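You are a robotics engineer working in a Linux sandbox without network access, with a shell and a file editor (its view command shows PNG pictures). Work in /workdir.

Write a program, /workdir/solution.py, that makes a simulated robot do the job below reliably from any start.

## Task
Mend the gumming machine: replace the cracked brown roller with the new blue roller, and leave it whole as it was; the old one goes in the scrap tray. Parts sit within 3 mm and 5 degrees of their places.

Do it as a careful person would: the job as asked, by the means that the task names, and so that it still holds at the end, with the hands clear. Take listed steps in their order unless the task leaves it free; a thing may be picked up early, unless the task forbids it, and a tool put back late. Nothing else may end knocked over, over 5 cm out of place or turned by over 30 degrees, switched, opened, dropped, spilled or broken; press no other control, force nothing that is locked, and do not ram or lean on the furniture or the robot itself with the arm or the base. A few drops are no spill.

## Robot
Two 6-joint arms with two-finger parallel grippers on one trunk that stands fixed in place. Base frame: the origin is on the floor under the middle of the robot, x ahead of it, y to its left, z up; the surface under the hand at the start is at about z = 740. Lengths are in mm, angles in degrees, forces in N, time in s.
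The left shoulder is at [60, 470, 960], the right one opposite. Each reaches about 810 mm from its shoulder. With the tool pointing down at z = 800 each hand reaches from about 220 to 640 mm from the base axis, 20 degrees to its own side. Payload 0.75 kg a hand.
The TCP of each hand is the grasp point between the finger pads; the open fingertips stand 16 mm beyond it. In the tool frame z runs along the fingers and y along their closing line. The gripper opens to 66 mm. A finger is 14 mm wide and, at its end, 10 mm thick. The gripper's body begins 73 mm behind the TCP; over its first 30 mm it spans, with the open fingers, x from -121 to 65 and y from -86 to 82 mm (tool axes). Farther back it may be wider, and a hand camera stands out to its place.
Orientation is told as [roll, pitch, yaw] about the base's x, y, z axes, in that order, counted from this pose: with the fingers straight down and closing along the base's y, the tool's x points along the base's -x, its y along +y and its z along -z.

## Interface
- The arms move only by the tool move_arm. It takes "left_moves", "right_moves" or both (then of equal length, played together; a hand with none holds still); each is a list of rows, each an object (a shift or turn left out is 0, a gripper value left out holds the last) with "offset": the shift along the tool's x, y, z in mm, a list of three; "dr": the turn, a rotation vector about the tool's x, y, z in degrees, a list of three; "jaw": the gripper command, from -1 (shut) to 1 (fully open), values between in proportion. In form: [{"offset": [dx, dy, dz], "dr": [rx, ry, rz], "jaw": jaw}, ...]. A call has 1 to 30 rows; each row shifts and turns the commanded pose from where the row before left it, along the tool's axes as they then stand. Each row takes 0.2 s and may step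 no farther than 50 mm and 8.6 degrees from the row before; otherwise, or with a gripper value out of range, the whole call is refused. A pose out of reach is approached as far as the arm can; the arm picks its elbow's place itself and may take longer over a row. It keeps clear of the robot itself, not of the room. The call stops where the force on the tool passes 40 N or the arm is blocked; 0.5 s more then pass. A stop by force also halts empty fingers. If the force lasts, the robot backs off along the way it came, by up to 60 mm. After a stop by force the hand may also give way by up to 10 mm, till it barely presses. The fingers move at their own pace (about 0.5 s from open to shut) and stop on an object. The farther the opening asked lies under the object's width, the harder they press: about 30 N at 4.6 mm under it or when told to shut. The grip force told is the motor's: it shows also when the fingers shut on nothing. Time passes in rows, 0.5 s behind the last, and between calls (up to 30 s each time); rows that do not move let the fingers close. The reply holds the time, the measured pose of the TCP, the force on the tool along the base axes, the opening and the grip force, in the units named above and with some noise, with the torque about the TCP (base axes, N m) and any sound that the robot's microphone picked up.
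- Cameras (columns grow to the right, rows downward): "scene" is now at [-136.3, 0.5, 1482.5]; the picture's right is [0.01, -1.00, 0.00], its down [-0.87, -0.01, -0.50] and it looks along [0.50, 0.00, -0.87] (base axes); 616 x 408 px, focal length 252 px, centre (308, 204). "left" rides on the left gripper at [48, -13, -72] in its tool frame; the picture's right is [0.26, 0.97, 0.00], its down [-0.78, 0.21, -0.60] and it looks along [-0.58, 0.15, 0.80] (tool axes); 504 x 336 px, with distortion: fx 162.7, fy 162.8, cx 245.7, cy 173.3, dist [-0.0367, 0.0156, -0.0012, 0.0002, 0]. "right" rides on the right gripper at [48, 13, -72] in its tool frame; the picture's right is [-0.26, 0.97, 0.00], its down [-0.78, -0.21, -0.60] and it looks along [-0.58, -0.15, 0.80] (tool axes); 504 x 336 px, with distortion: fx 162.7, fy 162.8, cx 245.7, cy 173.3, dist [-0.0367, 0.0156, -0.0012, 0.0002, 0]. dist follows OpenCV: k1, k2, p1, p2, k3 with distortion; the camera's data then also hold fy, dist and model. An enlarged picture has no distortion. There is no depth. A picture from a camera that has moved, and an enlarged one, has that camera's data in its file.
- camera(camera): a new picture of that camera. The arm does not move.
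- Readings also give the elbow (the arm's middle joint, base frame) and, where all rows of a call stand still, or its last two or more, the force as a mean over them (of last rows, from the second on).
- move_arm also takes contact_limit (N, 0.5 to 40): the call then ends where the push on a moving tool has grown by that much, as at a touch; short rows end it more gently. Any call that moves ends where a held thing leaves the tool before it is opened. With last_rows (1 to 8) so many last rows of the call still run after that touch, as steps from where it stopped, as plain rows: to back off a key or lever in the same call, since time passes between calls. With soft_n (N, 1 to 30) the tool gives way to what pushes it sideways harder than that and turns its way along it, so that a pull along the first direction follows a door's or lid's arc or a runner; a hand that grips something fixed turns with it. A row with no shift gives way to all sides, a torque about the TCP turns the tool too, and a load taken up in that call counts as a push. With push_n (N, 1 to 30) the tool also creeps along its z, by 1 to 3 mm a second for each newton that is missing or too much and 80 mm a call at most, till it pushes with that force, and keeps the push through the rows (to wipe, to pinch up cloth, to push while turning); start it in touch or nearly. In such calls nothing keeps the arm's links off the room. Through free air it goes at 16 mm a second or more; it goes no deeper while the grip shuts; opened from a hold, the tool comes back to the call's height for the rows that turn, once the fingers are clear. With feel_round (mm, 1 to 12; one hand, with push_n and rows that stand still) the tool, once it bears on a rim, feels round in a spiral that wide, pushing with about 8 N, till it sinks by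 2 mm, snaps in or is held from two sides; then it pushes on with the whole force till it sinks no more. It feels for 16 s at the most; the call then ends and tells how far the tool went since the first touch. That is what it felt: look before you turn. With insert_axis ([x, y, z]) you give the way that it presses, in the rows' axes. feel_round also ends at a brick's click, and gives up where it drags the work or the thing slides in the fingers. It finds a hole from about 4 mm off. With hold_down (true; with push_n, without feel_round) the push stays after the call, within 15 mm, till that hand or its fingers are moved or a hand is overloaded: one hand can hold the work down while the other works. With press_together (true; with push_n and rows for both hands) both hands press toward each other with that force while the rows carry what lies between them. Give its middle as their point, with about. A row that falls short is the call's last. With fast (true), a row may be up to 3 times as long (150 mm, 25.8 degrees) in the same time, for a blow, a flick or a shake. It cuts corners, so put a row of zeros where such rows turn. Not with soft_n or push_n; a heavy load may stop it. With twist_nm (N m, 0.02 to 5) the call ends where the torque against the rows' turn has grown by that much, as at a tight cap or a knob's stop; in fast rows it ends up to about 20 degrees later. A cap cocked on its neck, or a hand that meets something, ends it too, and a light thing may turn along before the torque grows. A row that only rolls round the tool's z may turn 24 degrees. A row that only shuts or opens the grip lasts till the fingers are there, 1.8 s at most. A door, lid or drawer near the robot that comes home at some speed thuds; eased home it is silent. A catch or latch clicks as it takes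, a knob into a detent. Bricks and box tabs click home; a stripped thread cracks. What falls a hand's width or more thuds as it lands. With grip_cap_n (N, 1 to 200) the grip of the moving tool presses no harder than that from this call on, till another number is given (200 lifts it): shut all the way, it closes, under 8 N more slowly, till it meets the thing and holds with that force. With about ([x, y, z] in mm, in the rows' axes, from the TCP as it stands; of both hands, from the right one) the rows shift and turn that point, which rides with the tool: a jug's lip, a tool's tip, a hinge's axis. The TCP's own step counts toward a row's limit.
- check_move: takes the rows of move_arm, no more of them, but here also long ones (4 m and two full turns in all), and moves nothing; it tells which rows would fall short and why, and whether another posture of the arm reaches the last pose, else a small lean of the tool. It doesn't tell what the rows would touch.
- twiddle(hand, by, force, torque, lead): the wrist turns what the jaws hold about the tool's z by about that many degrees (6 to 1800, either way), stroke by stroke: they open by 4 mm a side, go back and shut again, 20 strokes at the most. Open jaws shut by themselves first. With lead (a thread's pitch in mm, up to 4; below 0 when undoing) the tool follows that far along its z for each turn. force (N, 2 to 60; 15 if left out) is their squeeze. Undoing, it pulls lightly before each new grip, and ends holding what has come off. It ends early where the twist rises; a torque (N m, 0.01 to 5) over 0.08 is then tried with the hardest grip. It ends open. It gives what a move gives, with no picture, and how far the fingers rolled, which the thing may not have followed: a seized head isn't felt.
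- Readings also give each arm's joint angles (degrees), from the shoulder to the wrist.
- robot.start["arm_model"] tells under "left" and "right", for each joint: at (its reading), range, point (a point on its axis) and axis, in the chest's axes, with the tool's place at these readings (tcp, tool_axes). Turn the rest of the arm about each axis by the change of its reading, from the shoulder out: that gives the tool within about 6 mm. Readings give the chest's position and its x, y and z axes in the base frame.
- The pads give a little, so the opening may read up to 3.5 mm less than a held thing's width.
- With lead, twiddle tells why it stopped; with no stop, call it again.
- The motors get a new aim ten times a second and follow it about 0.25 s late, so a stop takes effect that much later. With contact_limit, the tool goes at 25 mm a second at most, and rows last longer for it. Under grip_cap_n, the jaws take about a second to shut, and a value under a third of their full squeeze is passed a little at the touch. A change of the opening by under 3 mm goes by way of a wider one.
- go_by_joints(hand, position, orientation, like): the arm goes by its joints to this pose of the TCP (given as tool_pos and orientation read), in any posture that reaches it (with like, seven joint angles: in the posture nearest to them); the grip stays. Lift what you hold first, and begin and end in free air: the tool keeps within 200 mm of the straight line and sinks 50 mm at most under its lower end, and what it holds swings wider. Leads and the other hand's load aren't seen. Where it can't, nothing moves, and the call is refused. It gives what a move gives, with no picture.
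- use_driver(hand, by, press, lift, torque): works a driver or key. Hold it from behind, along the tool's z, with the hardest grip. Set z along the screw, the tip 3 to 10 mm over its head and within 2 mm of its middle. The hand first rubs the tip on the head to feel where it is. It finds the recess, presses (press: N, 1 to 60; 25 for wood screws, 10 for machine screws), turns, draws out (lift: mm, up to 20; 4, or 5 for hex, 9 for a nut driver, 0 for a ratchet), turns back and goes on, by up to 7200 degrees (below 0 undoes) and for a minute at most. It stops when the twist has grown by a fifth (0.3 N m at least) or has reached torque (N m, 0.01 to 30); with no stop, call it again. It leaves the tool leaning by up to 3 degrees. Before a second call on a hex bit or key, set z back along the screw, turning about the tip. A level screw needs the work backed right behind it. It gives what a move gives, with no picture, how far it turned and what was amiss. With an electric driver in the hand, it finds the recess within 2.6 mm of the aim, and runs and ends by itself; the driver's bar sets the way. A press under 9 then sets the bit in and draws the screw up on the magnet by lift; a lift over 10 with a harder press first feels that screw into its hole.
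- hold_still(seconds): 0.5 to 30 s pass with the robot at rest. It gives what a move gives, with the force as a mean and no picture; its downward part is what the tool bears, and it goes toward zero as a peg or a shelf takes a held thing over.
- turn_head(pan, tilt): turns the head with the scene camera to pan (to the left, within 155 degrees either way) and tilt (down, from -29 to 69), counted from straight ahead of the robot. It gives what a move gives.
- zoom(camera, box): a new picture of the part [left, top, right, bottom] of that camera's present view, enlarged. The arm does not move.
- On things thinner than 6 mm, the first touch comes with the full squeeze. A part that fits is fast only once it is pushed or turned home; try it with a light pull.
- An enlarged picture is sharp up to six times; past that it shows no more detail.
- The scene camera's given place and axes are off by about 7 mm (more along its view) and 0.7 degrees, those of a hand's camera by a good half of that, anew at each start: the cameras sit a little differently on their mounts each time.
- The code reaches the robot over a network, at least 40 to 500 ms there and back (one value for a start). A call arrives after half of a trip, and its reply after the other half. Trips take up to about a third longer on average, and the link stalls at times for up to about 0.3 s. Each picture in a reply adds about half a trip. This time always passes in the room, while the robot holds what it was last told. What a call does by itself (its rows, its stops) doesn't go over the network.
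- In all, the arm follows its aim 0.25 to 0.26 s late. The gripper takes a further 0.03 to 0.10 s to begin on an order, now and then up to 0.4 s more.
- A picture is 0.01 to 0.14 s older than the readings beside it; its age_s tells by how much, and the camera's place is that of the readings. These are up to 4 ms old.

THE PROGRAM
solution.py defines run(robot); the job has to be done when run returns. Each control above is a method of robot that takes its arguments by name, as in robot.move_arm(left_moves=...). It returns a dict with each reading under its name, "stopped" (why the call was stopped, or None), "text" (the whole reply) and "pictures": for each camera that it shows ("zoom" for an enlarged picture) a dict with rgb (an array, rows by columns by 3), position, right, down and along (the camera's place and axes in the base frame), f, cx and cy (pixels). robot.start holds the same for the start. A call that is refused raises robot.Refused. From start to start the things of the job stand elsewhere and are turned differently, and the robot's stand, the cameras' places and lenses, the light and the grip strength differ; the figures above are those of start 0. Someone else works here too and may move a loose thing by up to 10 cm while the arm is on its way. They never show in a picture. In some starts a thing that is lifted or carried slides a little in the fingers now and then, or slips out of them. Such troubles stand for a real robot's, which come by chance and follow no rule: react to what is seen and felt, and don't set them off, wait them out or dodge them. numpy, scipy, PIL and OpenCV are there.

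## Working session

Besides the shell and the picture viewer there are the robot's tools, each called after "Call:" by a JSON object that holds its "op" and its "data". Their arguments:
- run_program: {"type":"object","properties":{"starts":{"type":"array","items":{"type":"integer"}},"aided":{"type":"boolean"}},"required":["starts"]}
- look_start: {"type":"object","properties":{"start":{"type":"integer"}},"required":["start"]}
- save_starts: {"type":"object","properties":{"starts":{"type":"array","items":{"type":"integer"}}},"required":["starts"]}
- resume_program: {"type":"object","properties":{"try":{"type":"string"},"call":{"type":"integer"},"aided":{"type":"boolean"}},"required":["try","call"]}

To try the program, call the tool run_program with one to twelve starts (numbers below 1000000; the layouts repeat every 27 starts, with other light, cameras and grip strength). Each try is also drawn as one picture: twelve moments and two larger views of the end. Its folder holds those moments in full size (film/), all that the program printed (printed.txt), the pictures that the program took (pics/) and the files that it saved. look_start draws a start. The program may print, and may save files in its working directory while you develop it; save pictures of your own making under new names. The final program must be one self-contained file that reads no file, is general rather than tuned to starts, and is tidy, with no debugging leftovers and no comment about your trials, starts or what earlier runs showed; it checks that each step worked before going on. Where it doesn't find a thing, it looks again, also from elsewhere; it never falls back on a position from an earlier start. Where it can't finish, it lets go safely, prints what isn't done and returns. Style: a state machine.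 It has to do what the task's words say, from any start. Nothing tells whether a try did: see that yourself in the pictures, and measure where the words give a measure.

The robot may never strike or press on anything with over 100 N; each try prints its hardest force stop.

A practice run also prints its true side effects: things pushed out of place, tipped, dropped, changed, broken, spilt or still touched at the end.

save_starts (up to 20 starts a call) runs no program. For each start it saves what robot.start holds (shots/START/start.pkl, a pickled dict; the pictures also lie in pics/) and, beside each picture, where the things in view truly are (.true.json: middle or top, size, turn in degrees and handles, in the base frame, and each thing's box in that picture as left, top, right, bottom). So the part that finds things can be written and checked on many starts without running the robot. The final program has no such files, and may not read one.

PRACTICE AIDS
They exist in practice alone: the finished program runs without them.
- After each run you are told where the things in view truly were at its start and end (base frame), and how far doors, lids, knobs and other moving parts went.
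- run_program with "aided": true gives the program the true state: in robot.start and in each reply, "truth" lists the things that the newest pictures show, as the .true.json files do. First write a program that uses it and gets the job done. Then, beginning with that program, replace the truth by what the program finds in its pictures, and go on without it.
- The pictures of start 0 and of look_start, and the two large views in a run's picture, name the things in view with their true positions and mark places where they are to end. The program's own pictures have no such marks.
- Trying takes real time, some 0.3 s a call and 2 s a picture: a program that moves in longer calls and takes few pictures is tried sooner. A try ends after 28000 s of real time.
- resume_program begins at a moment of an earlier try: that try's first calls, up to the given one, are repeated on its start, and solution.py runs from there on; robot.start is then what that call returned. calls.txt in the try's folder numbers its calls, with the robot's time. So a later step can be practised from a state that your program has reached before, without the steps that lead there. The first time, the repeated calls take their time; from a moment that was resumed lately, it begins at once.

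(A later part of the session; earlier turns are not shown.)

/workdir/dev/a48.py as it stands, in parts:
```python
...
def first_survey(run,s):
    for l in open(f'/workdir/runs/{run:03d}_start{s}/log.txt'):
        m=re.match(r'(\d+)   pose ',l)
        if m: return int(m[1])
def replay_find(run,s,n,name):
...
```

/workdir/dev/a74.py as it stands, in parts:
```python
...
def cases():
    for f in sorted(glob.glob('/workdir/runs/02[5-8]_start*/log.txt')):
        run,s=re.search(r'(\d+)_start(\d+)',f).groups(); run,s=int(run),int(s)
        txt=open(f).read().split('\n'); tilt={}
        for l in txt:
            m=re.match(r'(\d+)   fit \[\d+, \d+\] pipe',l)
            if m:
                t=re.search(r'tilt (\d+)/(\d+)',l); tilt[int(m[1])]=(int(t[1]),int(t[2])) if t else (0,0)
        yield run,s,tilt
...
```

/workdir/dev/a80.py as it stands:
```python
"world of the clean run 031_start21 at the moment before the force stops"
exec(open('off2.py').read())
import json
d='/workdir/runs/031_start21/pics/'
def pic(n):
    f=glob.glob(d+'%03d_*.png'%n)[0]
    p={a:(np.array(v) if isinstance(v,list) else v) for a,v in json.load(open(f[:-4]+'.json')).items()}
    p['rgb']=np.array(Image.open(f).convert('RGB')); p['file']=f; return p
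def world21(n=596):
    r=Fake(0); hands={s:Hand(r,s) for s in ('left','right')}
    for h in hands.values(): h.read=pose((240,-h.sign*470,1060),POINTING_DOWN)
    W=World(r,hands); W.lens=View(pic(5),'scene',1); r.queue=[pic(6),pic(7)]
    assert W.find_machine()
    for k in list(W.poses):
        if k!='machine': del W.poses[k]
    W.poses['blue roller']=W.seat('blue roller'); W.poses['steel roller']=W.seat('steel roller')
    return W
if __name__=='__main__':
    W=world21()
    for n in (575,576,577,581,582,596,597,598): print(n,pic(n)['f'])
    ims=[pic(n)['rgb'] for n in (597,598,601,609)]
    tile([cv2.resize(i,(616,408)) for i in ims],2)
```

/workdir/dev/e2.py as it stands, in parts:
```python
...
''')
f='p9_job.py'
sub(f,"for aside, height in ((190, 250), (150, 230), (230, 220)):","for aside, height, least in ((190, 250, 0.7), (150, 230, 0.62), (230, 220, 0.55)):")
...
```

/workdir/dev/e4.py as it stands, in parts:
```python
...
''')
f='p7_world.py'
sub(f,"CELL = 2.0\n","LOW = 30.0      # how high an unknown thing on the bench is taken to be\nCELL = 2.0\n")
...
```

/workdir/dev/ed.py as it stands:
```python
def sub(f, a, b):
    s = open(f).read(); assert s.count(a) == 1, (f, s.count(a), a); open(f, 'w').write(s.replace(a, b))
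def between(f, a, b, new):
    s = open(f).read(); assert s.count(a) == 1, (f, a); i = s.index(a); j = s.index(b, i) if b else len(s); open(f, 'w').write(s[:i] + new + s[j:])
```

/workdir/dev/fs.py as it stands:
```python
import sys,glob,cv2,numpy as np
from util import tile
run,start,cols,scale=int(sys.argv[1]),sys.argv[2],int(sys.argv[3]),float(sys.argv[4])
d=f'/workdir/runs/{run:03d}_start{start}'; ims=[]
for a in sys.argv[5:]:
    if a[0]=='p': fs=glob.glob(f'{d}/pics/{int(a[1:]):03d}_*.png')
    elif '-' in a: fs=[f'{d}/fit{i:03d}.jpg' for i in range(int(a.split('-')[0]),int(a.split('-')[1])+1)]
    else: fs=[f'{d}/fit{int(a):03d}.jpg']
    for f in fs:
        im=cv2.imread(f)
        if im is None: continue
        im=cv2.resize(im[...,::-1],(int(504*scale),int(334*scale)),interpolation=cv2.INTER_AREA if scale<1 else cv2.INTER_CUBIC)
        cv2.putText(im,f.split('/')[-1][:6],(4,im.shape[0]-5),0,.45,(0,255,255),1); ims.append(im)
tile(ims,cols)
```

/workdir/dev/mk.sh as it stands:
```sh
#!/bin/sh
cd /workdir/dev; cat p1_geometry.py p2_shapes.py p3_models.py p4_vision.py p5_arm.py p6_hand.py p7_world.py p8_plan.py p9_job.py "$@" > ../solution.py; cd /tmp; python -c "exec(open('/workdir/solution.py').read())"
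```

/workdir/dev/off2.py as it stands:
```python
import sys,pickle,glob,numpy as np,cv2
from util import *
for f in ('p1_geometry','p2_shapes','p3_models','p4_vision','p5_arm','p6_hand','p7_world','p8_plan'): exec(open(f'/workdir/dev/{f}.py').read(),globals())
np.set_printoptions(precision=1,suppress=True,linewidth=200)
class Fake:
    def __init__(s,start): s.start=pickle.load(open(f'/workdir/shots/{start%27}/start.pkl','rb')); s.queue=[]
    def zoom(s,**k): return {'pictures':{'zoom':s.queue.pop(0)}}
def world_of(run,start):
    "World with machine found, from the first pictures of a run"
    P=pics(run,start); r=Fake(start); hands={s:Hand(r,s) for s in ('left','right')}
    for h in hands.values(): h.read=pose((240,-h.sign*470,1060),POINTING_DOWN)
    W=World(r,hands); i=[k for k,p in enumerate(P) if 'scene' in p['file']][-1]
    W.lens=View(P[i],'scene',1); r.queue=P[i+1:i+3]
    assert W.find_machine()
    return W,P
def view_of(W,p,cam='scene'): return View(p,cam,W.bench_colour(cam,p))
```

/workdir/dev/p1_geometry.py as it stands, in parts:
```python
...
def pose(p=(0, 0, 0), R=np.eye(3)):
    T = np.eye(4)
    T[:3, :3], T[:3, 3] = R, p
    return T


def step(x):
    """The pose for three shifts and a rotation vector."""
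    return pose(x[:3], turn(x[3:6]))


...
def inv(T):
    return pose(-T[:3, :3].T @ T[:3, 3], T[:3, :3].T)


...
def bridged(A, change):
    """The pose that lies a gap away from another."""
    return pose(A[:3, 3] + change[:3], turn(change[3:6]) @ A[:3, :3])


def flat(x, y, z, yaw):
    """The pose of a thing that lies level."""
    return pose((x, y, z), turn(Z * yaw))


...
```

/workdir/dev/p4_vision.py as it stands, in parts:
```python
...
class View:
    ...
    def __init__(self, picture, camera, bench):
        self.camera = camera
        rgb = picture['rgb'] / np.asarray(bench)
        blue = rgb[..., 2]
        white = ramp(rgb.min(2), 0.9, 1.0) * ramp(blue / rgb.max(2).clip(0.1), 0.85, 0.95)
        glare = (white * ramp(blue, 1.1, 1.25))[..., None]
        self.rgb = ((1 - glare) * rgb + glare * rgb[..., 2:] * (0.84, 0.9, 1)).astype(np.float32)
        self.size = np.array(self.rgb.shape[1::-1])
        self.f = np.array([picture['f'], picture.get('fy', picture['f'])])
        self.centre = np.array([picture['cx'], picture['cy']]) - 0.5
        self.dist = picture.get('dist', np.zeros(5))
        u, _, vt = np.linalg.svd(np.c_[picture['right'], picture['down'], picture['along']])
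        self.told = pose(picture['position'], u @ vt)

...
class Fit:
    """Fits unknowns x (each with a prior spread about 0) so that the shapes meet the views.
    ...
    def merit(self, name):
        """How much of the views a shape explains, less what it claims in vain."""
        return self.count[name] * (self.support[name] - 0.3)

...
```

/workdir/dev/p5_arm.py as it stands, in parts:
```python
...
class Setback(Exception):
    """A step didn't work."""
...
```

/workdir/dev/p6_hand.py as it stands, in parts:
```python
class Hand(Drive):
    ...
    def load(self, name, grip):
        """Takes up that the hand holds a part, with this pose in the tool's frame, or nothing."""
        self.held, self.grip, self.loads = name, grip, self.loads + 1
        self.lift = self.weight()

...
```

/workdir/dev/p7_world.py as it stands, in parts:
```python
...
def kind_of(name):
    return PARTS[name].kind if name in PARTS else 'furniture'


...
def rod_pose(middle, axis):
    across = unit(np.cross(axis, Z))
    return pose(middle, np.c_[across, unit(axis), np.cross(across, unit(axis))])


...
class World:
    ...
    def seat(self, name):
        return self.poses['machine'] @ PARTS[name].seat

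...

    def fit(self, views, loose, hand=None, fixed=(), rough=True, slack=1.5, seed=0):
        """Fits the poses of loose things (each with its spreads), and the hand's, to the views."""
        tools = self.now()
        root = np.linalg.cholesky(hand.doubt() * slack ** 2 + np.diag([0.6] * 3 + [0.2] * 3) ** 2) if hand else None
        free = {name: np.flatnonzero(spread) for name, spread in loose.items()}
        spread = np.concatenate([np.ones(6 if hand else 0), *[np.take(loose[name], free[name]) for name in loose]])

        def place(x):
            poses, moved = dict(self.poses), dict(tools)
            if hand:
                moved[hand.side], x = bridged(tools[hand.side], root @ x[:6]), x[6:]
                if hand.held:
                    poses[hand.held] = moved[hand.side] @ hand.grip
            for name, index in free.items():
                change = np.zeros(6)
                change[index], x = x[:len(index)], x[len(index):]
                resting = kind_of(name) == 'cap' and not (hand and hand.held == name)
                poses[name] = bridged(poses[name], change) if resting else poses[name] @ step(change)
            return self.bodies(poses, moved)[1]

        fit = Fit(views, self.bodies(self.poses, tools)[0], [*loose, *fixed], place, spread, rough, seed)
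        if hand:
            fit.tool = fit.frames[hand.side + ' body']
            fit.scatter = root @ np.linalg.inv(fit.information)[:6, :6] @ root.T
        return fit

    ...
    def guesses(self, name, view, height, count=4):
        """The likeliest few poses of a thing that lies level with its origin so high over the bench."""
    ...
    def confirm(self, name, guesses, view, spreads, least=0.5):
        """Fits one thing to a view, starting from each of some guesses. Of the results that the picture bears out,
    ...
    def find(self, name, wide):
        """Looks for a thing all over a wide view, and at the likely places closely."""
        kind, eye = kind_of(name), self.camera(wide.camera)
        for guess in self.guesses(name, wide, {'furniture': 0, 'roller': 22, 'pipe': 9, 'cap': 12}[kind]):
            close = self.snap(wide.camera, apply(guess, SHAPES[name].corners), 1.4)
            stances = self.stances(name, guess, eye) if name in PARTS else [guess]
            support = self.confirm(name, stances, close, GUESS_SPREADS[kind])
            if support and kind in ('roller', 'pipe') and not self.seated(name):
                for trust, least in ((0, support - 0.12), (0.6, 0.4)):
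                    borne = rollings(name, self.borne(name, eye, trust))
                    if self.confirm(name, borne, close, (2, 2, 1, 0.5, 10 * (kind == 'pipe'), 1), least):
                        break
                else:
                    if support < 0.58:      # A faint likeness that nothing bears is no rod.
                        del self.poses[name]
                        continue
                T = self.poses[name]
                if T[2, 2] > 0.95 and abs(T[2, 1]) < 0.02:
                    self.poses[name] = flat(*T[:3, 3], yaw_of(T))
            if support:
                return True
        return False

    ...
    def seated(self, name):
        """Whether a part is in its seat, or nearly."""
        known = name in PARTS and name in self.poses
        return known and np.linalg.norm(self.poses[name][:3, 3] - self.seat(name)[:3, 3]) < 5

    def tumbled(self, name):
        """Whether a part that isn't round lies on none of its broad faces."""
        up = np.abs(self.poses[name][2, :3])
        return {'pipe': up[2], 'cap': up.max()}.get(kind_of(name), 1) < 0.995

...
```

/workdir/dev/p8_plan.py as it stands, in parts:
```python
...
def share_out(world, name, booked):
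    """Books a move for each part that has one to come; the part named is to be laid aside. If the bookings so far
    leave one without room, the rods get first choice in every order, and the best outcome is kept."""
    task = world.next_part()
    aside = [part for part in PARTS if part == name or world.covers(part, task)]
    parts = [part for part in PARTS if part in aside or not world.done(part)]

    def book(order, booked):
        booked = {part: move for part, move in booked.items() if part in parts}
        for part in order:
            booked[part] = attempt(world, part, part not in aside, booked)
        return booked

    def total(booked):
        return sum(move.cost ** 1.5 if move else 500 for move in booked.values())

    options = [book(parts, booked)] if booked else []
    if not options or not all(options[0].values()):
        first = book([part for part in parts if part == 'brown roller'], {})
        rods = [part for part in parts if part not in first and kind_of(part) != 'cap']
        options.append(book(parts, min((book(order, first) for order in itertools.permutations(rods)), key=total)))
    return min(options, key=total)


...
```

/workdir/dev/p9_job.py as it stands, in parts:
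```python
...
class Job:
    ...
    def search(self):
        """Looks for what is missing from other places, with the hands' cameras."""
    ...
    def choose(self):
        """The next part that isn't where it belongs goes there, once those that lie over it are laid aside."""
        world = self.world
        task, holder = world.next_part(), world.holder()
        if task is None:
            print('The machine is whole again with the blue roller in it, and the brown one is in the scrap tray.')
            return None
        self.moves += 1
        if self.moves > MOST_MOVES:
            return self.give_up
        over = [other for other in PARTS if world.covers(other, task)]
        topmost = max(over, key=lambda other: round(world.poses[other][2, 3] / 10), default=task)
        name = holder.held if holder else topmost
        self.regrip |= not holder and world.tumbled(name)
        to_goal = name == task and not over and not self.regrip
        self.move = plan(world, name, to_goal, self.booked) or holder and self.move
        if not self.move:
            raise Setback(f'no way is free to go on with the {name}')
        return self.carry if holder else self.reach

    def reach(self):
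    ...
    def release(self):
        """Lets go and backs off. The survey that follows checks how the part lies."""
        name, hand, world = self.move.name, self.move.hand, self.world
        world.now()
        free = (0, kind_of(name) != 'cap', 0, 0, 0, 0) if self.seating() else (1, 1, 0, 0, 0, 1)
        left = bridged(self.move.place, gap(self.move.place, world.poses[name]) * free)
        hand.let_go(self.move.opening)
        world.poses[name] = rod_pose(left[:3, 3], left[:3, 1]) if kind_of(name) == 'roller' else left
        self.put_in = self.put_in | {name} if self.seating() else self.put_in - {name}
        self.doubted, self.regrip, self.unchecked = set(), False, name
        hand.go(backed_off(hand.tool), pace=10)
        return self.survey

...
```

View /workdir/pics/sheet.png

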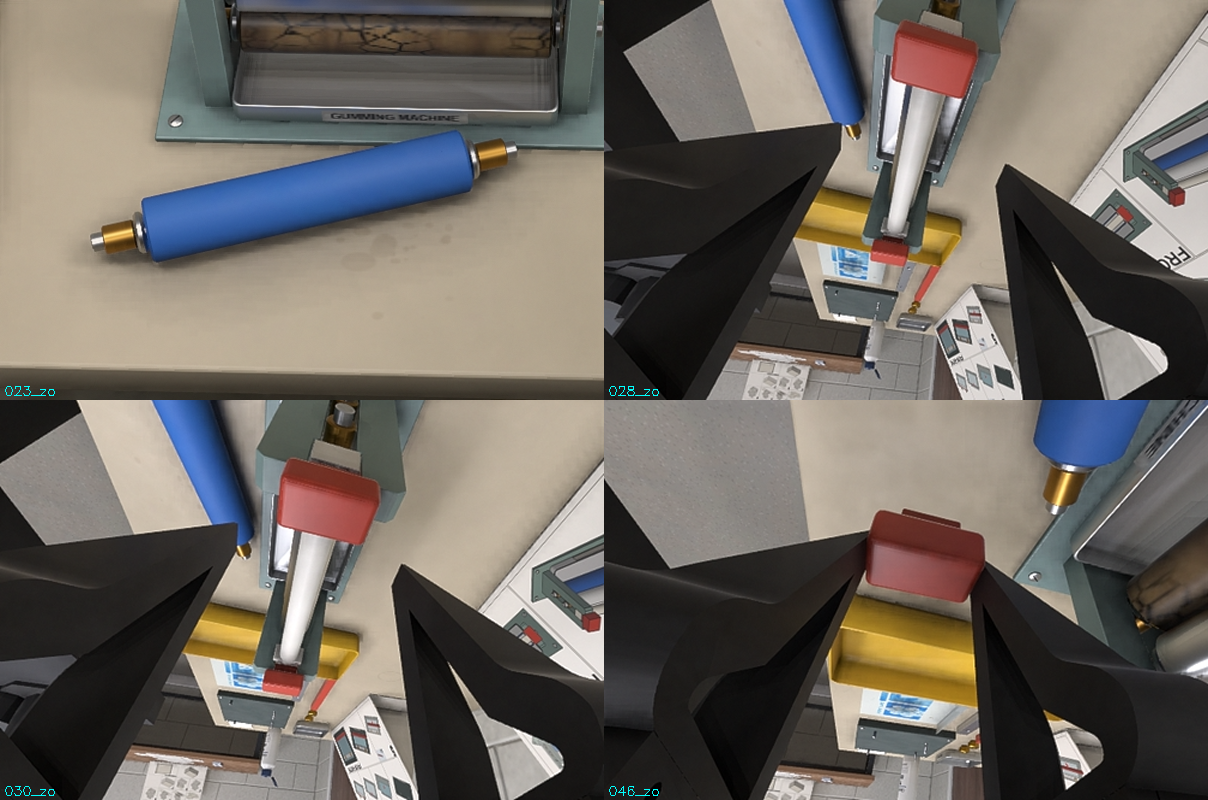

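```bash
cd /workdir/dev; python - <<'E'
from ed import *
sub('p7_world.py','''        def place(x):
            poses, moved''','''        axes = {name: np.eye(4) if hand and hand.held == name else self.level_axes(name) for name in loose}

        def place(x):
            poses, moved''')
sub('p7_world.py','''                resting = kind_of(name) == 'cap' and not (hand and hand.held == name)
                poses[name] = bridged(poses[name], change) if resting else poses[name] @ step(change)
''','''                poses[name] = poses[name] @ axes[name] @ step(change) @ axes[name].T
''')
sub('p7_world.py','''for name in loose]])

        axes =''','''for name in loose]])
        axes =''')
sub('p7_world.py','''    def fit(self, views, loose''','''    def level_axes(self, name):
        """The axes in which a resting thing's spreads count, whichever face it lies on, as a turn of its own."""
        T = self.poses[name]
        return pose(R=T[:3, :3].T @ (np.eye(3) if kind_of(name) == 'cap' else rod_pose(T[:3, 3], T[:3, 1])[:3, :3]))

    def fit(self, views, loose''')
sub('p9_job.py','''        self.put_in = self.put_in | {name} if''','''        if world.tumbled(name):     # Set down on a slant, it tips over and has to be found anew.
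            del world.poses[name]
        self.put_in = self.put_in | {name} if''')
E
grep -n "SPREADS" p7_world.py | head -20; grep -n "How far a thing may be" p7_world.py; cat lint.py
```

```text
13:GUESS_SPREADS = {'furniture': (6, 6, 0, 0, 0, 4), 'roller': (7, 11, 5, 5, 0, 5),
15:LOOSE_SPREADS = {'furniture': (3, 3, 0, 0, 0, 1.5), 'roller': (3, 3, 3, 3, 0, 2),
17:HELD_SPREADS = {'roller': (0.3, 2, 1.5, 2.5, 0, 0.3), 'pipe': (0.3, 2, 1.5, 2.5, 1, 0.3),
19:SEATED_SPREADS = {'roller': (0, 0, 3, 1, 0, 0), 'pipe': (0, 0.5, 3, 1, 0, 0), 'cap': (0.5, 1.5, 2.5, 2, 2, 2)}
20:STAYING_SPREADS = (2, 2, 0, 0, 0, 1.5)
21:TUMBLED_SPREADS = (3, 3, 3, 3, 8, 3)
217:        spreads = {name: HELD_SPREADS[kind_of(name)] if name == hand.held else
218:                   TUMBLED_SPREADS if self.tumbled(name) else LOOSE_SPREADS[kind_of(name)] for name in loose}
324:        fit = self.fit([wide], {name: STAYING_SPREADS}, rough=False)
351:            if not handled and self.confirm(name, last, wide, STAYING_SPREADS, 0.45):
354:            if any(self.confirm(name, last, close, np.multiply(STAYING_SPREADS, slack)) for slack in (1, 3)):
385:            support = self.confirm(name, stances, close, GUESS_SPREADS[kind])
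423:        free = self.fit([view], {name: SEATED_SPREADS[kind_of(name)]})
12:# How far a thing may be from where it is thought to be, along and about its own axes.
import ast,re,collections
src=open('/workdir/solution.py').read(); t=ast.parse(src)
loads=collections.Counter(); 
for n in ast.walk(t):
    if isinstance(n,ast.Name) and isinstance(n.ctx,ast.Load): loads[n.id]+=1
    if isinstance(n,ast.Attribute) and isinstance(n.ctx,ast.Load): loads['.'+n.attr]+=1
for n in ast.walk(t):
    if isinstance(n,(ast.FunctionDef,ast.ClassDef)) and not loads[n.name] and not loads['.'+n.name] and not n.name.startswith('__'): print('unused def',n.name)
    if isinstance(n,ast.Attribute) and isinstance(n.ctx,ast.Store) and not loads['.'+n.attr]: print('unused attr',n.attr,n.lineno)
    if isinstance(n,ast.alias) and not loads[(n.asname or n.name).split('.')[0]]: print('unused import',n.name)
    if isinstance(n,ast.FunctionDef):
        st={m.id for m in ast.walk(n) if isinstance(m,ast.Name) and isinstance(m.ctx,ast.Store)}|{a.arg for a in n.args.args}
        ld={m.id for m in ast.walk(n) if isinstance(m,ast.Name) and isinstance(m.ctx,ast.Load)}
        if st-ld-{'_','self'}: print('unused local',n.name,st-ld-{'_','self'})
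        top={m.name for m in t.body if isinstance(m,(ast.FunctionDef,ast.ClassDef))}
        if st&top: print('shadows',n.name,st&top)
for n in t.body:
    if isinstance(n,ast.Assign):
        for m in ast.walk(n.targets[0]):
            if isinstance(m,ast.Name) and not loads[m.id] and not loads['.'+m.id]: print('unused const',m.id)
print('no docstring:',[n.name for n in ast.walk(t) if isinstance(n,(ast.FunctionDef,ast.ClassDef)) and not ast.get_docstring(n) and n.end_lineno-n.lineno>7 and n.name!='__init__'])
```

```bash
cd /workdir/dev; python - <<'E'
from ed import *
sub('p7_world.py',"# How far a thing may be from where it is thought to be, along and about its own axes.","# How far a thing may be from where it is thought to be, along and about its axes.")
sub('p9_job.py','''        if not self.move:
            raise Setback(f'no way''','''        if not self.move:
            if not world.seated(name):      # It may not lie as it seems to, so it is sought anew.
                del world.poses[name]
            raise Setback(f'no way''')
import json,glob,numpy as np
fs=sorted(glob.glob('/workdir/runs/031_start21/pics/*.json'),key=lambda f:int(f.split('/')[-1].split('_')[0]))
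out=[]
for f in fs[14:100]:
    j=json.load(open(f)); p=np.array(j['position']); n=f.split('/')[-1][:3]
    out.append(n+('S%d'%(j['f']/100) if p[2]>1400 else '(%d,%d,%d)'%tuple(p)))
print(' '.join(out))
E
```

```text
029(441,113,1013) 032(441,113,974) 049(414,187,877) 050S4 069S4 070S11 071S15 074(441,-216,1022) 076(440,-215,984) 095(468,-456,886) 096S4 114S4 115S11 117S15 120(439,-120,996) 123(438,-122,957) 143(320,-125,877) 144S4 161S4 162S11 163S15 166(383,6,972) 169(386,6,935) 171(403,6,898) 201S4 202S11 203S15 209(374,-84,967) 211(396,-84,929) 215(390,21,958) 217(392,21,917) 219(404,29,965) 221(400,27,926) 222(400,27,925) 224S4 236S4 237S11 242(398,26,966) 244(399,26,925) 245(399,27,924) 247S4 263S4 264S11 269(398,25,967) 276S4 277S11 278S15 281(400,3,970) 285(403,3,932) 291(439,-106,962) 295(439,-108,919) 320(307,-163,879) 321S4 341S4 342S11 343S15 345(437,-107,986) 350(438,-110,920) 352(438,-109,883) 384(442,-284,882) 385S4 403S4 404S11 405S14 407(342,194,983) 411(341,196,892) 413(341,198,854) 414(341,198,854) 415S4 433(416,-1,948) 434S15 435S15 442(417,-3,927) 443S15 481S15 482S4 484(306,-160,989) 486(306,-160,895) 488(307,-162,853) 489(307,-162,853) 490S4 506(442,-112,975) 507S15 508S15 511(439,-111,951) 512S15
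```

```bash
cd /workdir/dev; python fs.py 31 21 3 0.85 p171 p203 p211 p222 p237 p245 p264 p269 p278
```

```text
(no output)
```

View /workdir/pics/sheet.png

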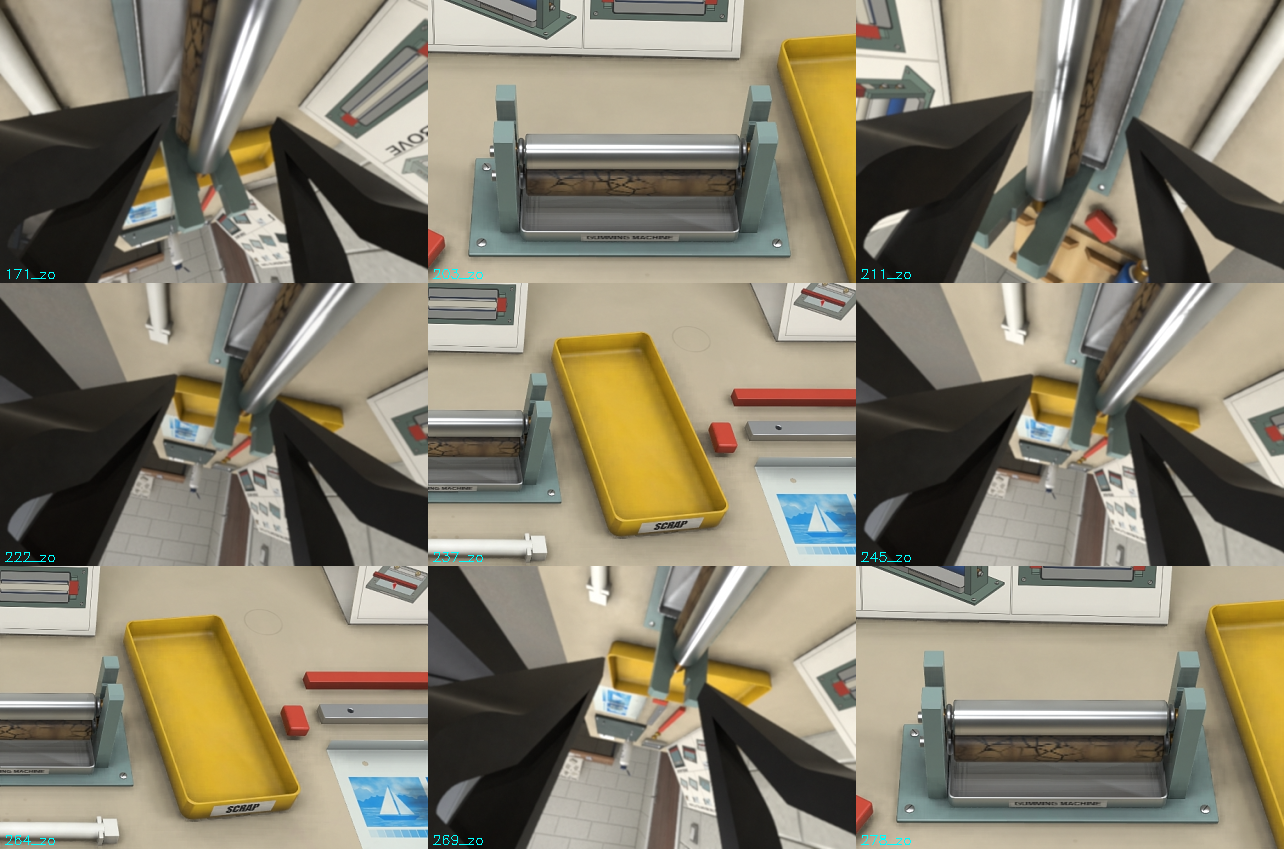

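```bash
cd /workdir/dev; cat > a85.py <<'E'
exec(open('a80.py').read().split("if __name__")[0])
F=[]; init=Fit.__init__
def f(self,*a,**k): init(self,*a,**k); F.append(self)
Fit.__init__=f
for wn,cn in ((201,203),(276,278)):
    W=world21(); M=inv(W.poses['machine']); W.poses['brown roller']=W.seat('brown roller'); del W.poses['blue roller'], W.poses['steel roller']
    W.poses['pipe']=W.poses['machine']@flat(-130,-40,9,0)
    wide=view_of(W,pic(wn)); close=view_of(W,pic(cn)); W.snap=lambda *a:close
    name='steel roller'; print([(M@g)[:3,3].round().tolist() for g in W.guesses(name,wide,22)])
    del F[:]; r=W.find(name,wide); print(r,(M@W.poses[name])[:3,3],W.poses[name][:3,1].round(2).tolist())
    for x in F[:24]: print('  ',(M@x.frames[name])[:3,3],'%.2f'%x.frames[name][2,1],'sup %.2f/%d merit %.1f brass %.2f/%d'%(x.support[name],x.count[name],x.merit(name),x.support['brass'],x.count['brass']))
E
python a85.py; grep -n "def merit" -A6 p4_vision.py
```

```text
[[57.0, -17.0, 22.0], [-27.0, -10.0, 22.0], [43.0, -473.0, 22.0], [-143.0, -472.0, 22.0]]
True [-19.7   6.9  86.8] [0.18, 0.96, -0.21]
   [47.  -5.4 17.4] 0.07 sup 0.28/52 merit -0.9 brass 0.00/5
   [-8.2 11.  73.4] 0.35 sup 0.63/94 merit 31.5 brass 0.00/16
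   [ 1.9 -5.4 66. ] 0.35 sup 0.29/72 merit -0.7 brass 0.00/13
   [22.  -1.9 73.7] -0.01 sup 0.43/100 merit 12.7 brass 0.00/2
   [ 2.4  2.  62.1] -0.16 sup 0.40/75 merit 7.3 brass 0.00/5
   [-0.1 -9.8 63.9] -0.42 sup 0.53/86 merit 19.5 brass 0.00/14
   [-45.7  24.3 126.8] -0.02 sup 0.33/122 merit 3.2 brass 0.07/22
   [-12.9   1.8  75. ] 0.03 sup 0.51/96 merit 20.3 brass 0.00/0
   [47.7 -2.3 17.9] 0.07 sup 0.33/52 merit 1.6 brass 0.00/4
   [-4.4  3.5 69. ] 0.44 sup 0.59/96 merit 28.2 brass 0.00/14
   [ 8.4 -4.3 68.7] 0.27 sup 0.47/85 merit 14.6 brass 0.00/12
   [ 4.2 -1.5 66.4] 0.05 sup 0.44/76 merit 10.5 brass 0.00/3
   [ 3.5  5.1 59.9] -0.27 sup 0.68/63 merit 24.2 brass 0.00/2
   [-5.9 -7.9 60.2] -0.48 sup 0.45/86 merit 12.9 brass 0.00/11
   [-27.8  22.6 133.2] 0.09 sup 0.25/133 merit -6.7 brass 0.10/23
   [-10.    1.1  75.4] 0.00 sup 0.64/96 merit 33.1 brass 0.00/0
   [-19.7   6.9  86.8] -0.21 sup 0.64/94 merit 31.7 brass 0.00/8
[[57.0, -17.0, 22.0], [-27.0, -10.0, 22.0], [43.0, -473.0, 22.0], [-143.0, -472.0, 22.0]]
True [-9.9  1.1 75.4] [-0.01, 1.0, 0.0]
   [48.6 -3.  18.2] 0.06 sup 0.29/53 merit -0.7 brass 0.00/4
   [-9.9 16.1 73.9] 0.44 sup 0.47/92 merit 15.5 brass 0.00/15
   [  0.3 -14.4  63.4] 0.28 sup 0.67/75 merit 28.1 brass 0.00/9
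   [ 5.9 -1.5 68.4] 0.06 sup 0.40/70 merit 6.8 brass 0.00/3
   [10.9 -3.6 65.8] -0.26 sup 0.59/66 merit 19.2 brass 0.00/4
   [ 5.3  3.  57.8] -0.48 sup 0.57/82 merit 22.3 brass 0.00/12
   [-45.7  23.9 126.7] 0.00 sup 0.28/110 merit -2.5 brass 0.06/23
   [-9.2  0.1 70.6] 0.08 sup 0.56/95 merit 24.8 brass 0.00/1
   [51.3  0.8 19.8] -0.01 sup 0.71/57 merit 23.6 brass 0.00/4
   [ 11.3 -18.2  65.5] 0.46 sup 0.42/98 merit 12.1 brass 0.00/17
   [ 8.2 -4.3 68.9] 0.27 sup 0.49/83 merit 15.4 brass 0.00/9
   [ 3.7 -1.4 66.9] 0.04 sup 0.45/76 merit 11.4 brass 0.00/3
   [11.3 -3.1 65.4] -0.27 sup 0.58/69 merit 19.3 brass 0.00/6
   [ 1.8 -7.2 62.7] -0.39 sup 0.27/92 merit -3.0 brass 0.00/18
   [-34.4  22.9 130.7] 0.06 sup 0.23/134 merit -9.3 brass 0.07/24
   [-9.9  1.1 75.4] 0.01 sup 0.63/94 merit 31.5 brass 0.00/0
   [-18.1   6.9  87.1] -0.22 sup 0.55/93 merit 23.6 brass 0.00/10
   [-19.7   6.8  86.9] -0.21 sup 0.62/95 merit 30.6 brass 0.00/10
   [-0.6 -0.7 64.6] -0.00 sup 0.70/96 merit 38.9 brass 0.00/2
   [-0.6 -0.7 64.6] -0.00 sup 0.70/96 merit 38.9 brass 0.00/2
208:    def merit(self, name):
209-        """How much of the views a shape explains, less what it claims in vain."""
210-        return self.count[name] * (self.support[name] - 0.3)
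211-
212-    def edges(self):
213-        frames = self.place(self.u)
214-        nudged = [self.place(self.u + 1e-3 * d) for d in np.eye(len(self.u))]
```

```bash
cd /workdir/dev; cat > a86.py <<'E'
exec(open('a80.py').read().split("if __name__")[0])
for cn in (203,278,343):
    W=world21(); M=inv(W.poses['machine']); W.poses['brown roller']=W.seat('brown roller'); del W.poses['blue roller']
    close=view_of(W,pic(cn)); name='steel roller'
    x=W.fit([close],{name:(0.3,1,0.5,0,0,0)},rough=False); print(cn,(M@x.frames[name])[:3,3],'sup %.2f/%d merit %.1f'%(x.support[name],x.count[name],x.merit(name)))
E
python a86.py; python - <<'E'
import glob,re
v=[]
for f in sorted(glob.glob('/workdir/runs/02[3-9]_start*/log.txt')+glob.glob('/workdir/runs/030_start*/log.txt')):
    L=open(f).read().split('\n')
    for i,l in enumerate(L):
        if "RELEASE ('steel roller'" in l and any('INSERT' in k for k in L[max(i-60,0):i]):
            for k in L[i:i+8]:
                m=re.search(r'fit \[\d+\] steel roller sc \S+ ste(\S+)/(\d+)',k)
                if m: v.append((float(m[1]),int(m[2]))); break
print(len(v),sorted(v))
E
cd /workdir/runs; grep -a -h -E "^[0-9]+   pose steel" 0[12]*/log.txt 030*/log.txt | awk '{gsub(/[\[\]]/," "); x=$5;y=$6;z=$7; if (x>-60&&x<60&&y>-130&&y<130&&z>25&&z<140&&!(z>78&&z<80&&x>-1&&x<1)) print}' | uniq -f1 | cut -c1-110 | head -40
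```

```text
203 [-0.2 -0.6 78.5] sup 0.58/97 merit 27.5
278 [-0.2 -0.6 78.5] sup 0.59/97 merit 27.8
343 [ 0.  0. 79.] sup 0.00/0 merit -0.0
69 [(0.81, 102), (0.83, 101), (0.83, 106), (0.84, 99), (0.84, 101), (0.84, 103), (0.84, 104), (0.84, 106), (0.85, 97), (0.85, 99), (0.85, 99), (0.85, 101), (0.85, 102), (0.85, 103), (0.85, 103), (0.86, 95), (0.86, 99), (0.86, 99), (0.86, 100), (0.86, 100), (0.86, 100), (0.86, 100), (0.86, 101), (0.86, 102), (0.86, 103), (0.87, 88), (0.87, 97), (0.87, 99), (0.87, 100), (0.87, 100), (0.87, 101), (0.87, 102), (0.87, 103), (0.87, 103), (0.88, 97), (0.88, 98), (0.88, 99), (0.88, 100), (0.88, 101), (0.88, 102), (0.88, 103), (0.89, 85), (0.89, 85), (0.89, 95), (0.89, 96), (0.89, 96), (0.89, 97), (0.89, 100), (0.89, 101), (0.89, 101), (0.89, 101), (0.89, 101), (0.9, 84), (0.9, 85), (0.9, 91), (0.91, 85), (0.91, 87), (0.91, 88), (0.91, 88), (0.91, 90), (0.92, 85), (0.92, 88), (0.92, 88), (0.92, 89), (0.92, 89), (0.92, 89), (0.92, 90), (0.93, 87), (0.94, 89)]
412   pose steel roller   0.   1.  77.4  -179.8 err  1.  -0.  -0.6  0.  
466   pose steel roller   0.   1.  63.1  -179.8 err   1.   -0.  -14.9   0.  
508   pose steel roller   0.   1.  77.3  -179.8 err  1.  -0.  -0.7  0.  
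567   pose steel roller   0.  1. 63.  -179.8 err   1.  -0. -15.   0. 
610   pose steel roller   0.   1.  77.3  -179.8 err  1.  -0.  -0.7  0.  
664   pose steel roller   0.  1. 63.  -179.8 err   1.  -0. -15.   0. 
700   pose steel roller   0.   1.  63.3  -179.8 err   1.   -0.  -14.7   0.  
710   pose steel roller   0.   1.  63.2  -179.8 err   1.   -0.  -14.8   0.  
162   pose steel roller  -40.8 -14.8  45.1  -1.7 err  262.2 -351.8  770.1  -23.8 
183   pose steel roller  -21.7 -15.4  44.1  -1.0 err  281.3 -352.4  769.1  -23.2 
208   pose steel roller  -18.8 -15.6  43.3  -0.1 err  284.2 -352.6  768.3  -22.2 
232   pose steel roller  -19.3 -15.6  43.3  1.2 err  283.7 -352.6  768.3  -21.  
256   pose steel roller  -20.2 -15.8  43.4  0.8 err  282.8 -352.8  768.4  -21.3 
280   pose steel roller  -16.6  -6.   43.2  -1.9 err  286.4 -343.   768.2  -24.1 
177   pose steel roller  -1.  -2.7 78.8  0.2 err -1.  -2.7  0.8  0.3 
274   pose steel roller  -1.5 -2.4 34.3  0.3 err  272.5 -212.4  713.3    0.6 
333   pose steel roller  -2.3 -0.2 35.3  -0.1 err  271.7 -210.2  714.3    0.2 
368   pose steel roller  -1.7  0.5 34.5  0.2 err  272.3 -209.5  713.5    0.5 
396   pose steel roller  -1.7  0.5 34.5  0.3 err  272.3 -209.5  713.5    0.6 
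430   pose steel roller  -2.3  0.7 35.2  -0.1 err  271.7 -209.3  714.2    0.2 
475   pose steel roller  -1.6 -1.9 34.4  0.3 err  272.4 -211.9  713.4    0.6 
512   pose steel roller  -1.6 -2.  34.4  0.2 err  272.4 -212.   713.4    0.5 
587   pose steel roller  -1.7  0.3 34.4  0.3 err  272.3 -209.7  713.4    0.6 
639   pose steel roller  -1.6 -1.9 34.4  0.3 err  272.4 -211.9  713.4    0.6 
```

```bash
cd /workdir/dev; python - <<'E'
from ed import *
sub('p7_world.py','''            if support and kind in ('roller', 'pipe') and not self.seated(name):
''','''            if support and kind == 'roller' and np.linalg.norm((self.poses[name] - self.seat(name))[:3, 3]) < 30:
                self.confirm(name, [self.seat(name)], close, (0.3, 3, 0.5, 0, 0, 0), support - 0.15)    # likelier
            if support and kind in ('roller', 'pipe') and not self.seated(name):
''')
E
python a85.py | grep -E "^(True|False)"; grep -a -H INJECTED /workdir/runs/02*/log.txt | grep -a roller | sed -E 's/.*runs\///; s/\/log.txt//; s/ +/ /g' | cut -c1-90
```

```text
True [-0.2 -0.9 78.5] [-0.0, 1.0, 0.0]
True [-0.2 -0.9 78.5] [-0.0, 1.0, 0.0]
020_start28:224 INJECTED brown roller [ 5.9 -42.1 199.4]
020_start29:373 INJECTED steel roller [ 5.5 137.4 200.8]
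020_start33:310 INJECTED blue roller [ 35. 193.9 197.3]
020_start36:221 INJECTED brown roller [ 54.5 -203.6 197.7]
020_start39:165 INJECTED steel roller [-110.1 2.7 199.2]
020_start42:155 INJECTED steel roller [-150.2 258.2 196.5]
021_start30:170 INJECTED steel roller [-16.2 11.6 198.1]
021_start32:331 INJECTED steel roller [ -3. 273.4 199.5]
021_start34:226 INJECTED brown roller [ 12.9 -127.5 197.3]
021_start35:230 INJECTED brown roller [-12.5 -56. 201. ]
021_start35:480 INJECTED blue roller [ -6.7 191.2 196.3]
```

```bash
cd /workdir/dev; cat > a87.py <<'E'
exec(open('a48.py').read().split("if __name__")[0])
jobs=[]
for f in sorted(glob.glob('/workdir/runs/02[0-8]_start*/log.txt')):
    run,s=map(int,re.search(r'(\d+)_start(\d+)',f).groups()); name=cur=None
    for l in open(f):
        m=re.match(r"\d+ [A-Z]+ \('([a-z ]+)'",l)
        if m: cur=m[1]
        if 'INJECTED' in l or 'left the tool' in l: name=cur
        m=name and re.match(r'(\d+)   pose '+name+r' \[(.*?)\].*?(err.*)',l)
        if m: jobs.append((run,s,int(m[1]),name,m[2],m[3])); name=None
for j in jobs[int(sys.argv[1])::2]:
    p=np.array(j[4].split(),float)
    if j[3]=='pipe' or 'roller' in j[3] and abs(p[0])<70 and abs(p[1])<150:
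        print('---',re.sub(' +',' ',j[5]))
        try: replay_find(*j[:4])
        except Exception as e: print(j[:4],repr(e))
E
(python a87.py 0 > o0.txt & python a87.py 1 > o1.txt; wait); cat o0.txt o1.txt | grep -v "^\[" | cut -c1-135
```

```text
--- err[ 3.7 -2. -2.8 2.2]
(20, 28, 231, 'brown roller') IndexError('list index out of range')
--- err[-0.6 0.2 -0.3 -0.3]
(20, 31, 124, 'pipe') IndexError('list index out of range')
--- err[-1. -2.7 0.8 0.3]
(21, 30, 177, 'steel roller') IndexError('list index out of range')
--- err[-0.3 -0.7 -0.2 -0.1]
22 43 131 pipe True [-72.3  48.3   8.8] tilt 0 was [-72.3  48.3   8.8] 0.80/173 brass 0.00/0 | 0.80/173 brass 0.00/0 | 0.81/168 brass 0
--- err[ 1. -0.5 -1.6 -0.5] tilt 3/2
22 46 128 pipe True [-99.   88.5  12.4] tilt 4 was [-99.   88.5  12.4] 0.88/172 brass 0.00/0 | 0.88/172 brass 0.00/0 | 0.88/171 brass 0
--- err[ 34.3 -474.7 -80.9 11. ] tilt 17/0
24 98 120 pipe True [ -0.3  -0.1 112.3] tilt 0 was [  34.3 -474.7   32.1] 0.71/53 brass 0.00/0 | 0.71/53 brass 0.00/0 | 0.70/53 brass 0
--- err[-0.7 -2. -0.1 -0.4]
26 121 154 steel roller True [-0.2  1.2 78.4] tilt 0 was [-0.7 -1.  78.9] 0.68/99 brass 0.06/4 | 0.68/90 brass 0.10/2 | 0.61/90 brass 0
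--- err[ 0.5 -0.3 -0.4 0.2] tilt 0/176
28 154 130 pipe True [-173.5  120.7    8.6] tilt 0 was [-173.5  120.7    8.6] 0.94/162 brass 0.00/0 | 0.94/162 brass 0.00/0 | 0.94/158 
--- err[-0.5 0.2 -0.3 0.3]
(20, 28, 461, 'pipe') IndexError('list index out of range')
--- err[-2. -0.7 1.2 0.2] tilt 6/71
(20, 29, 128, 'pipe') IndexError('list index out of range')
--- err[-0.7 -0.2 -0.2 -0.1] tilt 0/177
(20, 29, 478, 'pipe') IndexError('list index out of range')
--- err[-0.3 -0.1 -0.1 -0.4]
(20, 33, 132, 'pipe') IndexError('list index out of range')
--- err[-0.4 -2. -3. 0.3]
(20, 36, 228, 'brown roller') IndexError('list index out of range')
--- err[ 262.2 -351.8 770.1 -23.8]
(20, 42, 162, 'steel roller') IndexError('list index out of range')
--- err[ 0.3 -0.5 -0.4 0.1]
(20, 43, 440, 'pipe') IndexError('list index out of range')
--- err[-0.5 0. -0.3 0. ]
(21, 38, 124, 'pipe') IndexError('list index out of range')
--- err[ 36.8 -11.8 -39.6 28.3] tilt 47/0
22 28 121 pipe True [-24.7  -4.8 138. ] tilt 0 was [ 10.8 -16.8  99.4] 0.75/186 brass 0.00/0 | 0.75/186 brass 0.00/0 | 0.75/186 brass 0
--- err[-0. 0.3 -0.4 0.3]
22 45 124 pipe True [-135.   131.3    8.6] tilt 0 was [-135.   131.3    8.6] 0.92/164 brass 0.00/0 | 0.92/164 brass 0.00/0 | 0.91/166 b
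```

```bash
cd /workdir/dev; grep -a -E "^1[23][0-9]   fit .* pipe" ../runs/028_start154/log.txt | cut -c1-70 | tail -7; grep -a -E "^[0-9]+   fit .* pipe" ../runs/028_start154/log.txt | cut -c1-50 | sed -n '1,3p'; ls ../runs/028_start154/pics | wc -l; python - <<'E'
import json,glob,numpy as np
fs=sorted(glob.glob('/workdir/runs/028_start154/pics/*.json'),key=lambda f:int(f.split('/')[-1].split('_')[0]))
out=[]
for f in fs[25:60]:
    if 'true' in f: continue
    j=json.load(open(f)); p=np.array(j['position']); n=f.split('/')[-1][:3]
    out.append(n+('S%d'%(j['f']/100) if p[2]>1400 else '(%d,%d,%d)'%tuple(p)))
print(' '.join(out))
E
```

```text
130   fit [96] pipe sc 0.84 pip0.85/155 x [ 0.  -0.2 -0.2  0.   0.7  0
130   fit [97] pipe sc 0.80 pip0.81/154 x [  0.7  -0.1  -0.2   0.  -10
130   fit [98] pipe sc 0.81 pip0.82/156 x [ 1.  -0.4  0.5  0.1  1.8 -0
130   fit [99] pipe sc 0.93 pip0.94/158 x [ 0.2 -0.2 -0.4  0.  -5.5  0
130   fit [100] pipe sc 0.84 pip0.85/155 x [-0.  -0.2 -0.2  0.   0.7  
130   fit [101] pipe sc 0.80 pip0.81/154 x [  0.7  -0.1  -0.2   0.  -1
130   fit [102] pipe sc 0.81 pip0.82/156 x [ 1.  -0.4  0.5  0.1  1.8 -
130   fit [47] pipe sc 0.93 pip0.94/162 x [ 2.2  5
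130   fit [48] pipe sc 0.83 pip0.84/158 x [-0.2  5
130   fit [49] pipe sc 0.82 pip0.83/157 x [  4.   
268
121S4 122S10 123S13 129(436,-154,991) 132(436,-155,957) 154S4 155S10 157S13 160(435,-150,994) 163(435,-153,958) 166(435,-153,918) 192(334,-144,877) 193S4 216S4 217S10 218S13 220(438,-152,990) 223(435,-153,923) 227(436,-151,883) 262(495,-336,882) 263S4 284S4 285S10 286S13 289(398,117,960) 292(396,119,869) 294(397,121,829) 295(397,121,829) 296S4 311(437,-44,919) 312S13 313S13 321(432,-45,900) 322S13 362S13
```

```bash
cd /workdir/dev; grep -a -E "^[0-9]+ (INJ|GRASP|SETB)" ../runs/028_start154/log.txt | cut -c1-60 | head -14; python - <<'E'
import json,glob,numpy as np
fs=sorted([f for f in glob.glob('/workdir/runs/028_start154/pics/*.json') if 'true' not in f],key=lambda f:int(f.split('/')[-1].split('_')[0]))
out=[]
for f in fs[18:26]+fs[60:95]:
    j=json.load(open(f)); p=np.array(j['position']); n=f.split('/')[-1][:3]
    out.append(n+('S%d'%(j['f']/100) if p[2]>1400 else '(%d,%d,%d)'%tuple(p)))
print(' '.join(out))
E
```

```text
26 GRASP ('left cap', 'left')
70 GRASP ('right cap', 'right')
108 GRASP ('pipe', 'right')
122 SETBACK stopped in row 1 (right hand): the held thing le
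138 GRASP ('steel roller', 'right')
194 GRASP ('brown roller', 'right')
259 GRASP ('blue roller', 'left')
334 GRASP ('steel roller', 'right')
416 GRASP ('pipe', 'right')
523 GRASP ('left cap', 'left')
598 GRASP ('right cap', 'right')
078S4 079S10 081S13 085(437,-260,1022) 088(438,-260,986) 102(451,-486,890) 103S4 121S4 363S4 364S10 366(338,-139,993) 371(342,-138,894) 373(341,-136,854) 374(340,-136,854) 375S4 387(436,-155,973) 388S13 389S13 394(436,-151,957) 395S13 433S13 434S4 435S10 437(242,-25,988) 442(246,-29,889) 444(246,-27,849) 445(246,-27,849) 446S4 448S13 449S4 450S10 452(246,-26,995) 456(247,-25,895) 458(245,-26,848) 459(245,-27,848) 461S4 475(436,-155,976) 476S13 477S13 485(436,-152,953) 486S13 500(437,-150,961) 501S13
```

```bash
cd /workdir/dev; python fs.py 28 154 2 1.2 p123 p373 p445 p485
```

```text
(no output)
```

View /workdir/pics/sheet.png

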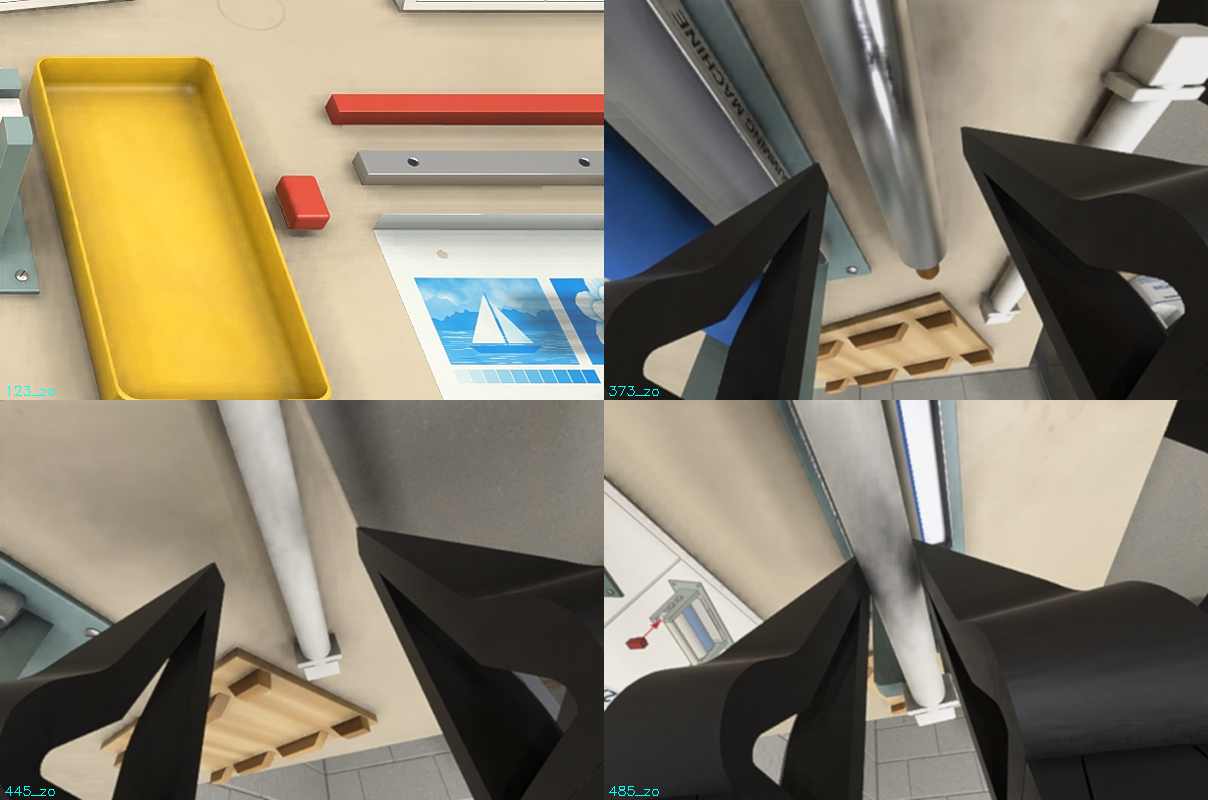

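```bash
cd /workdir/dev; ./mk.sh devlog.py edge.py
```

```text
(no output)
```

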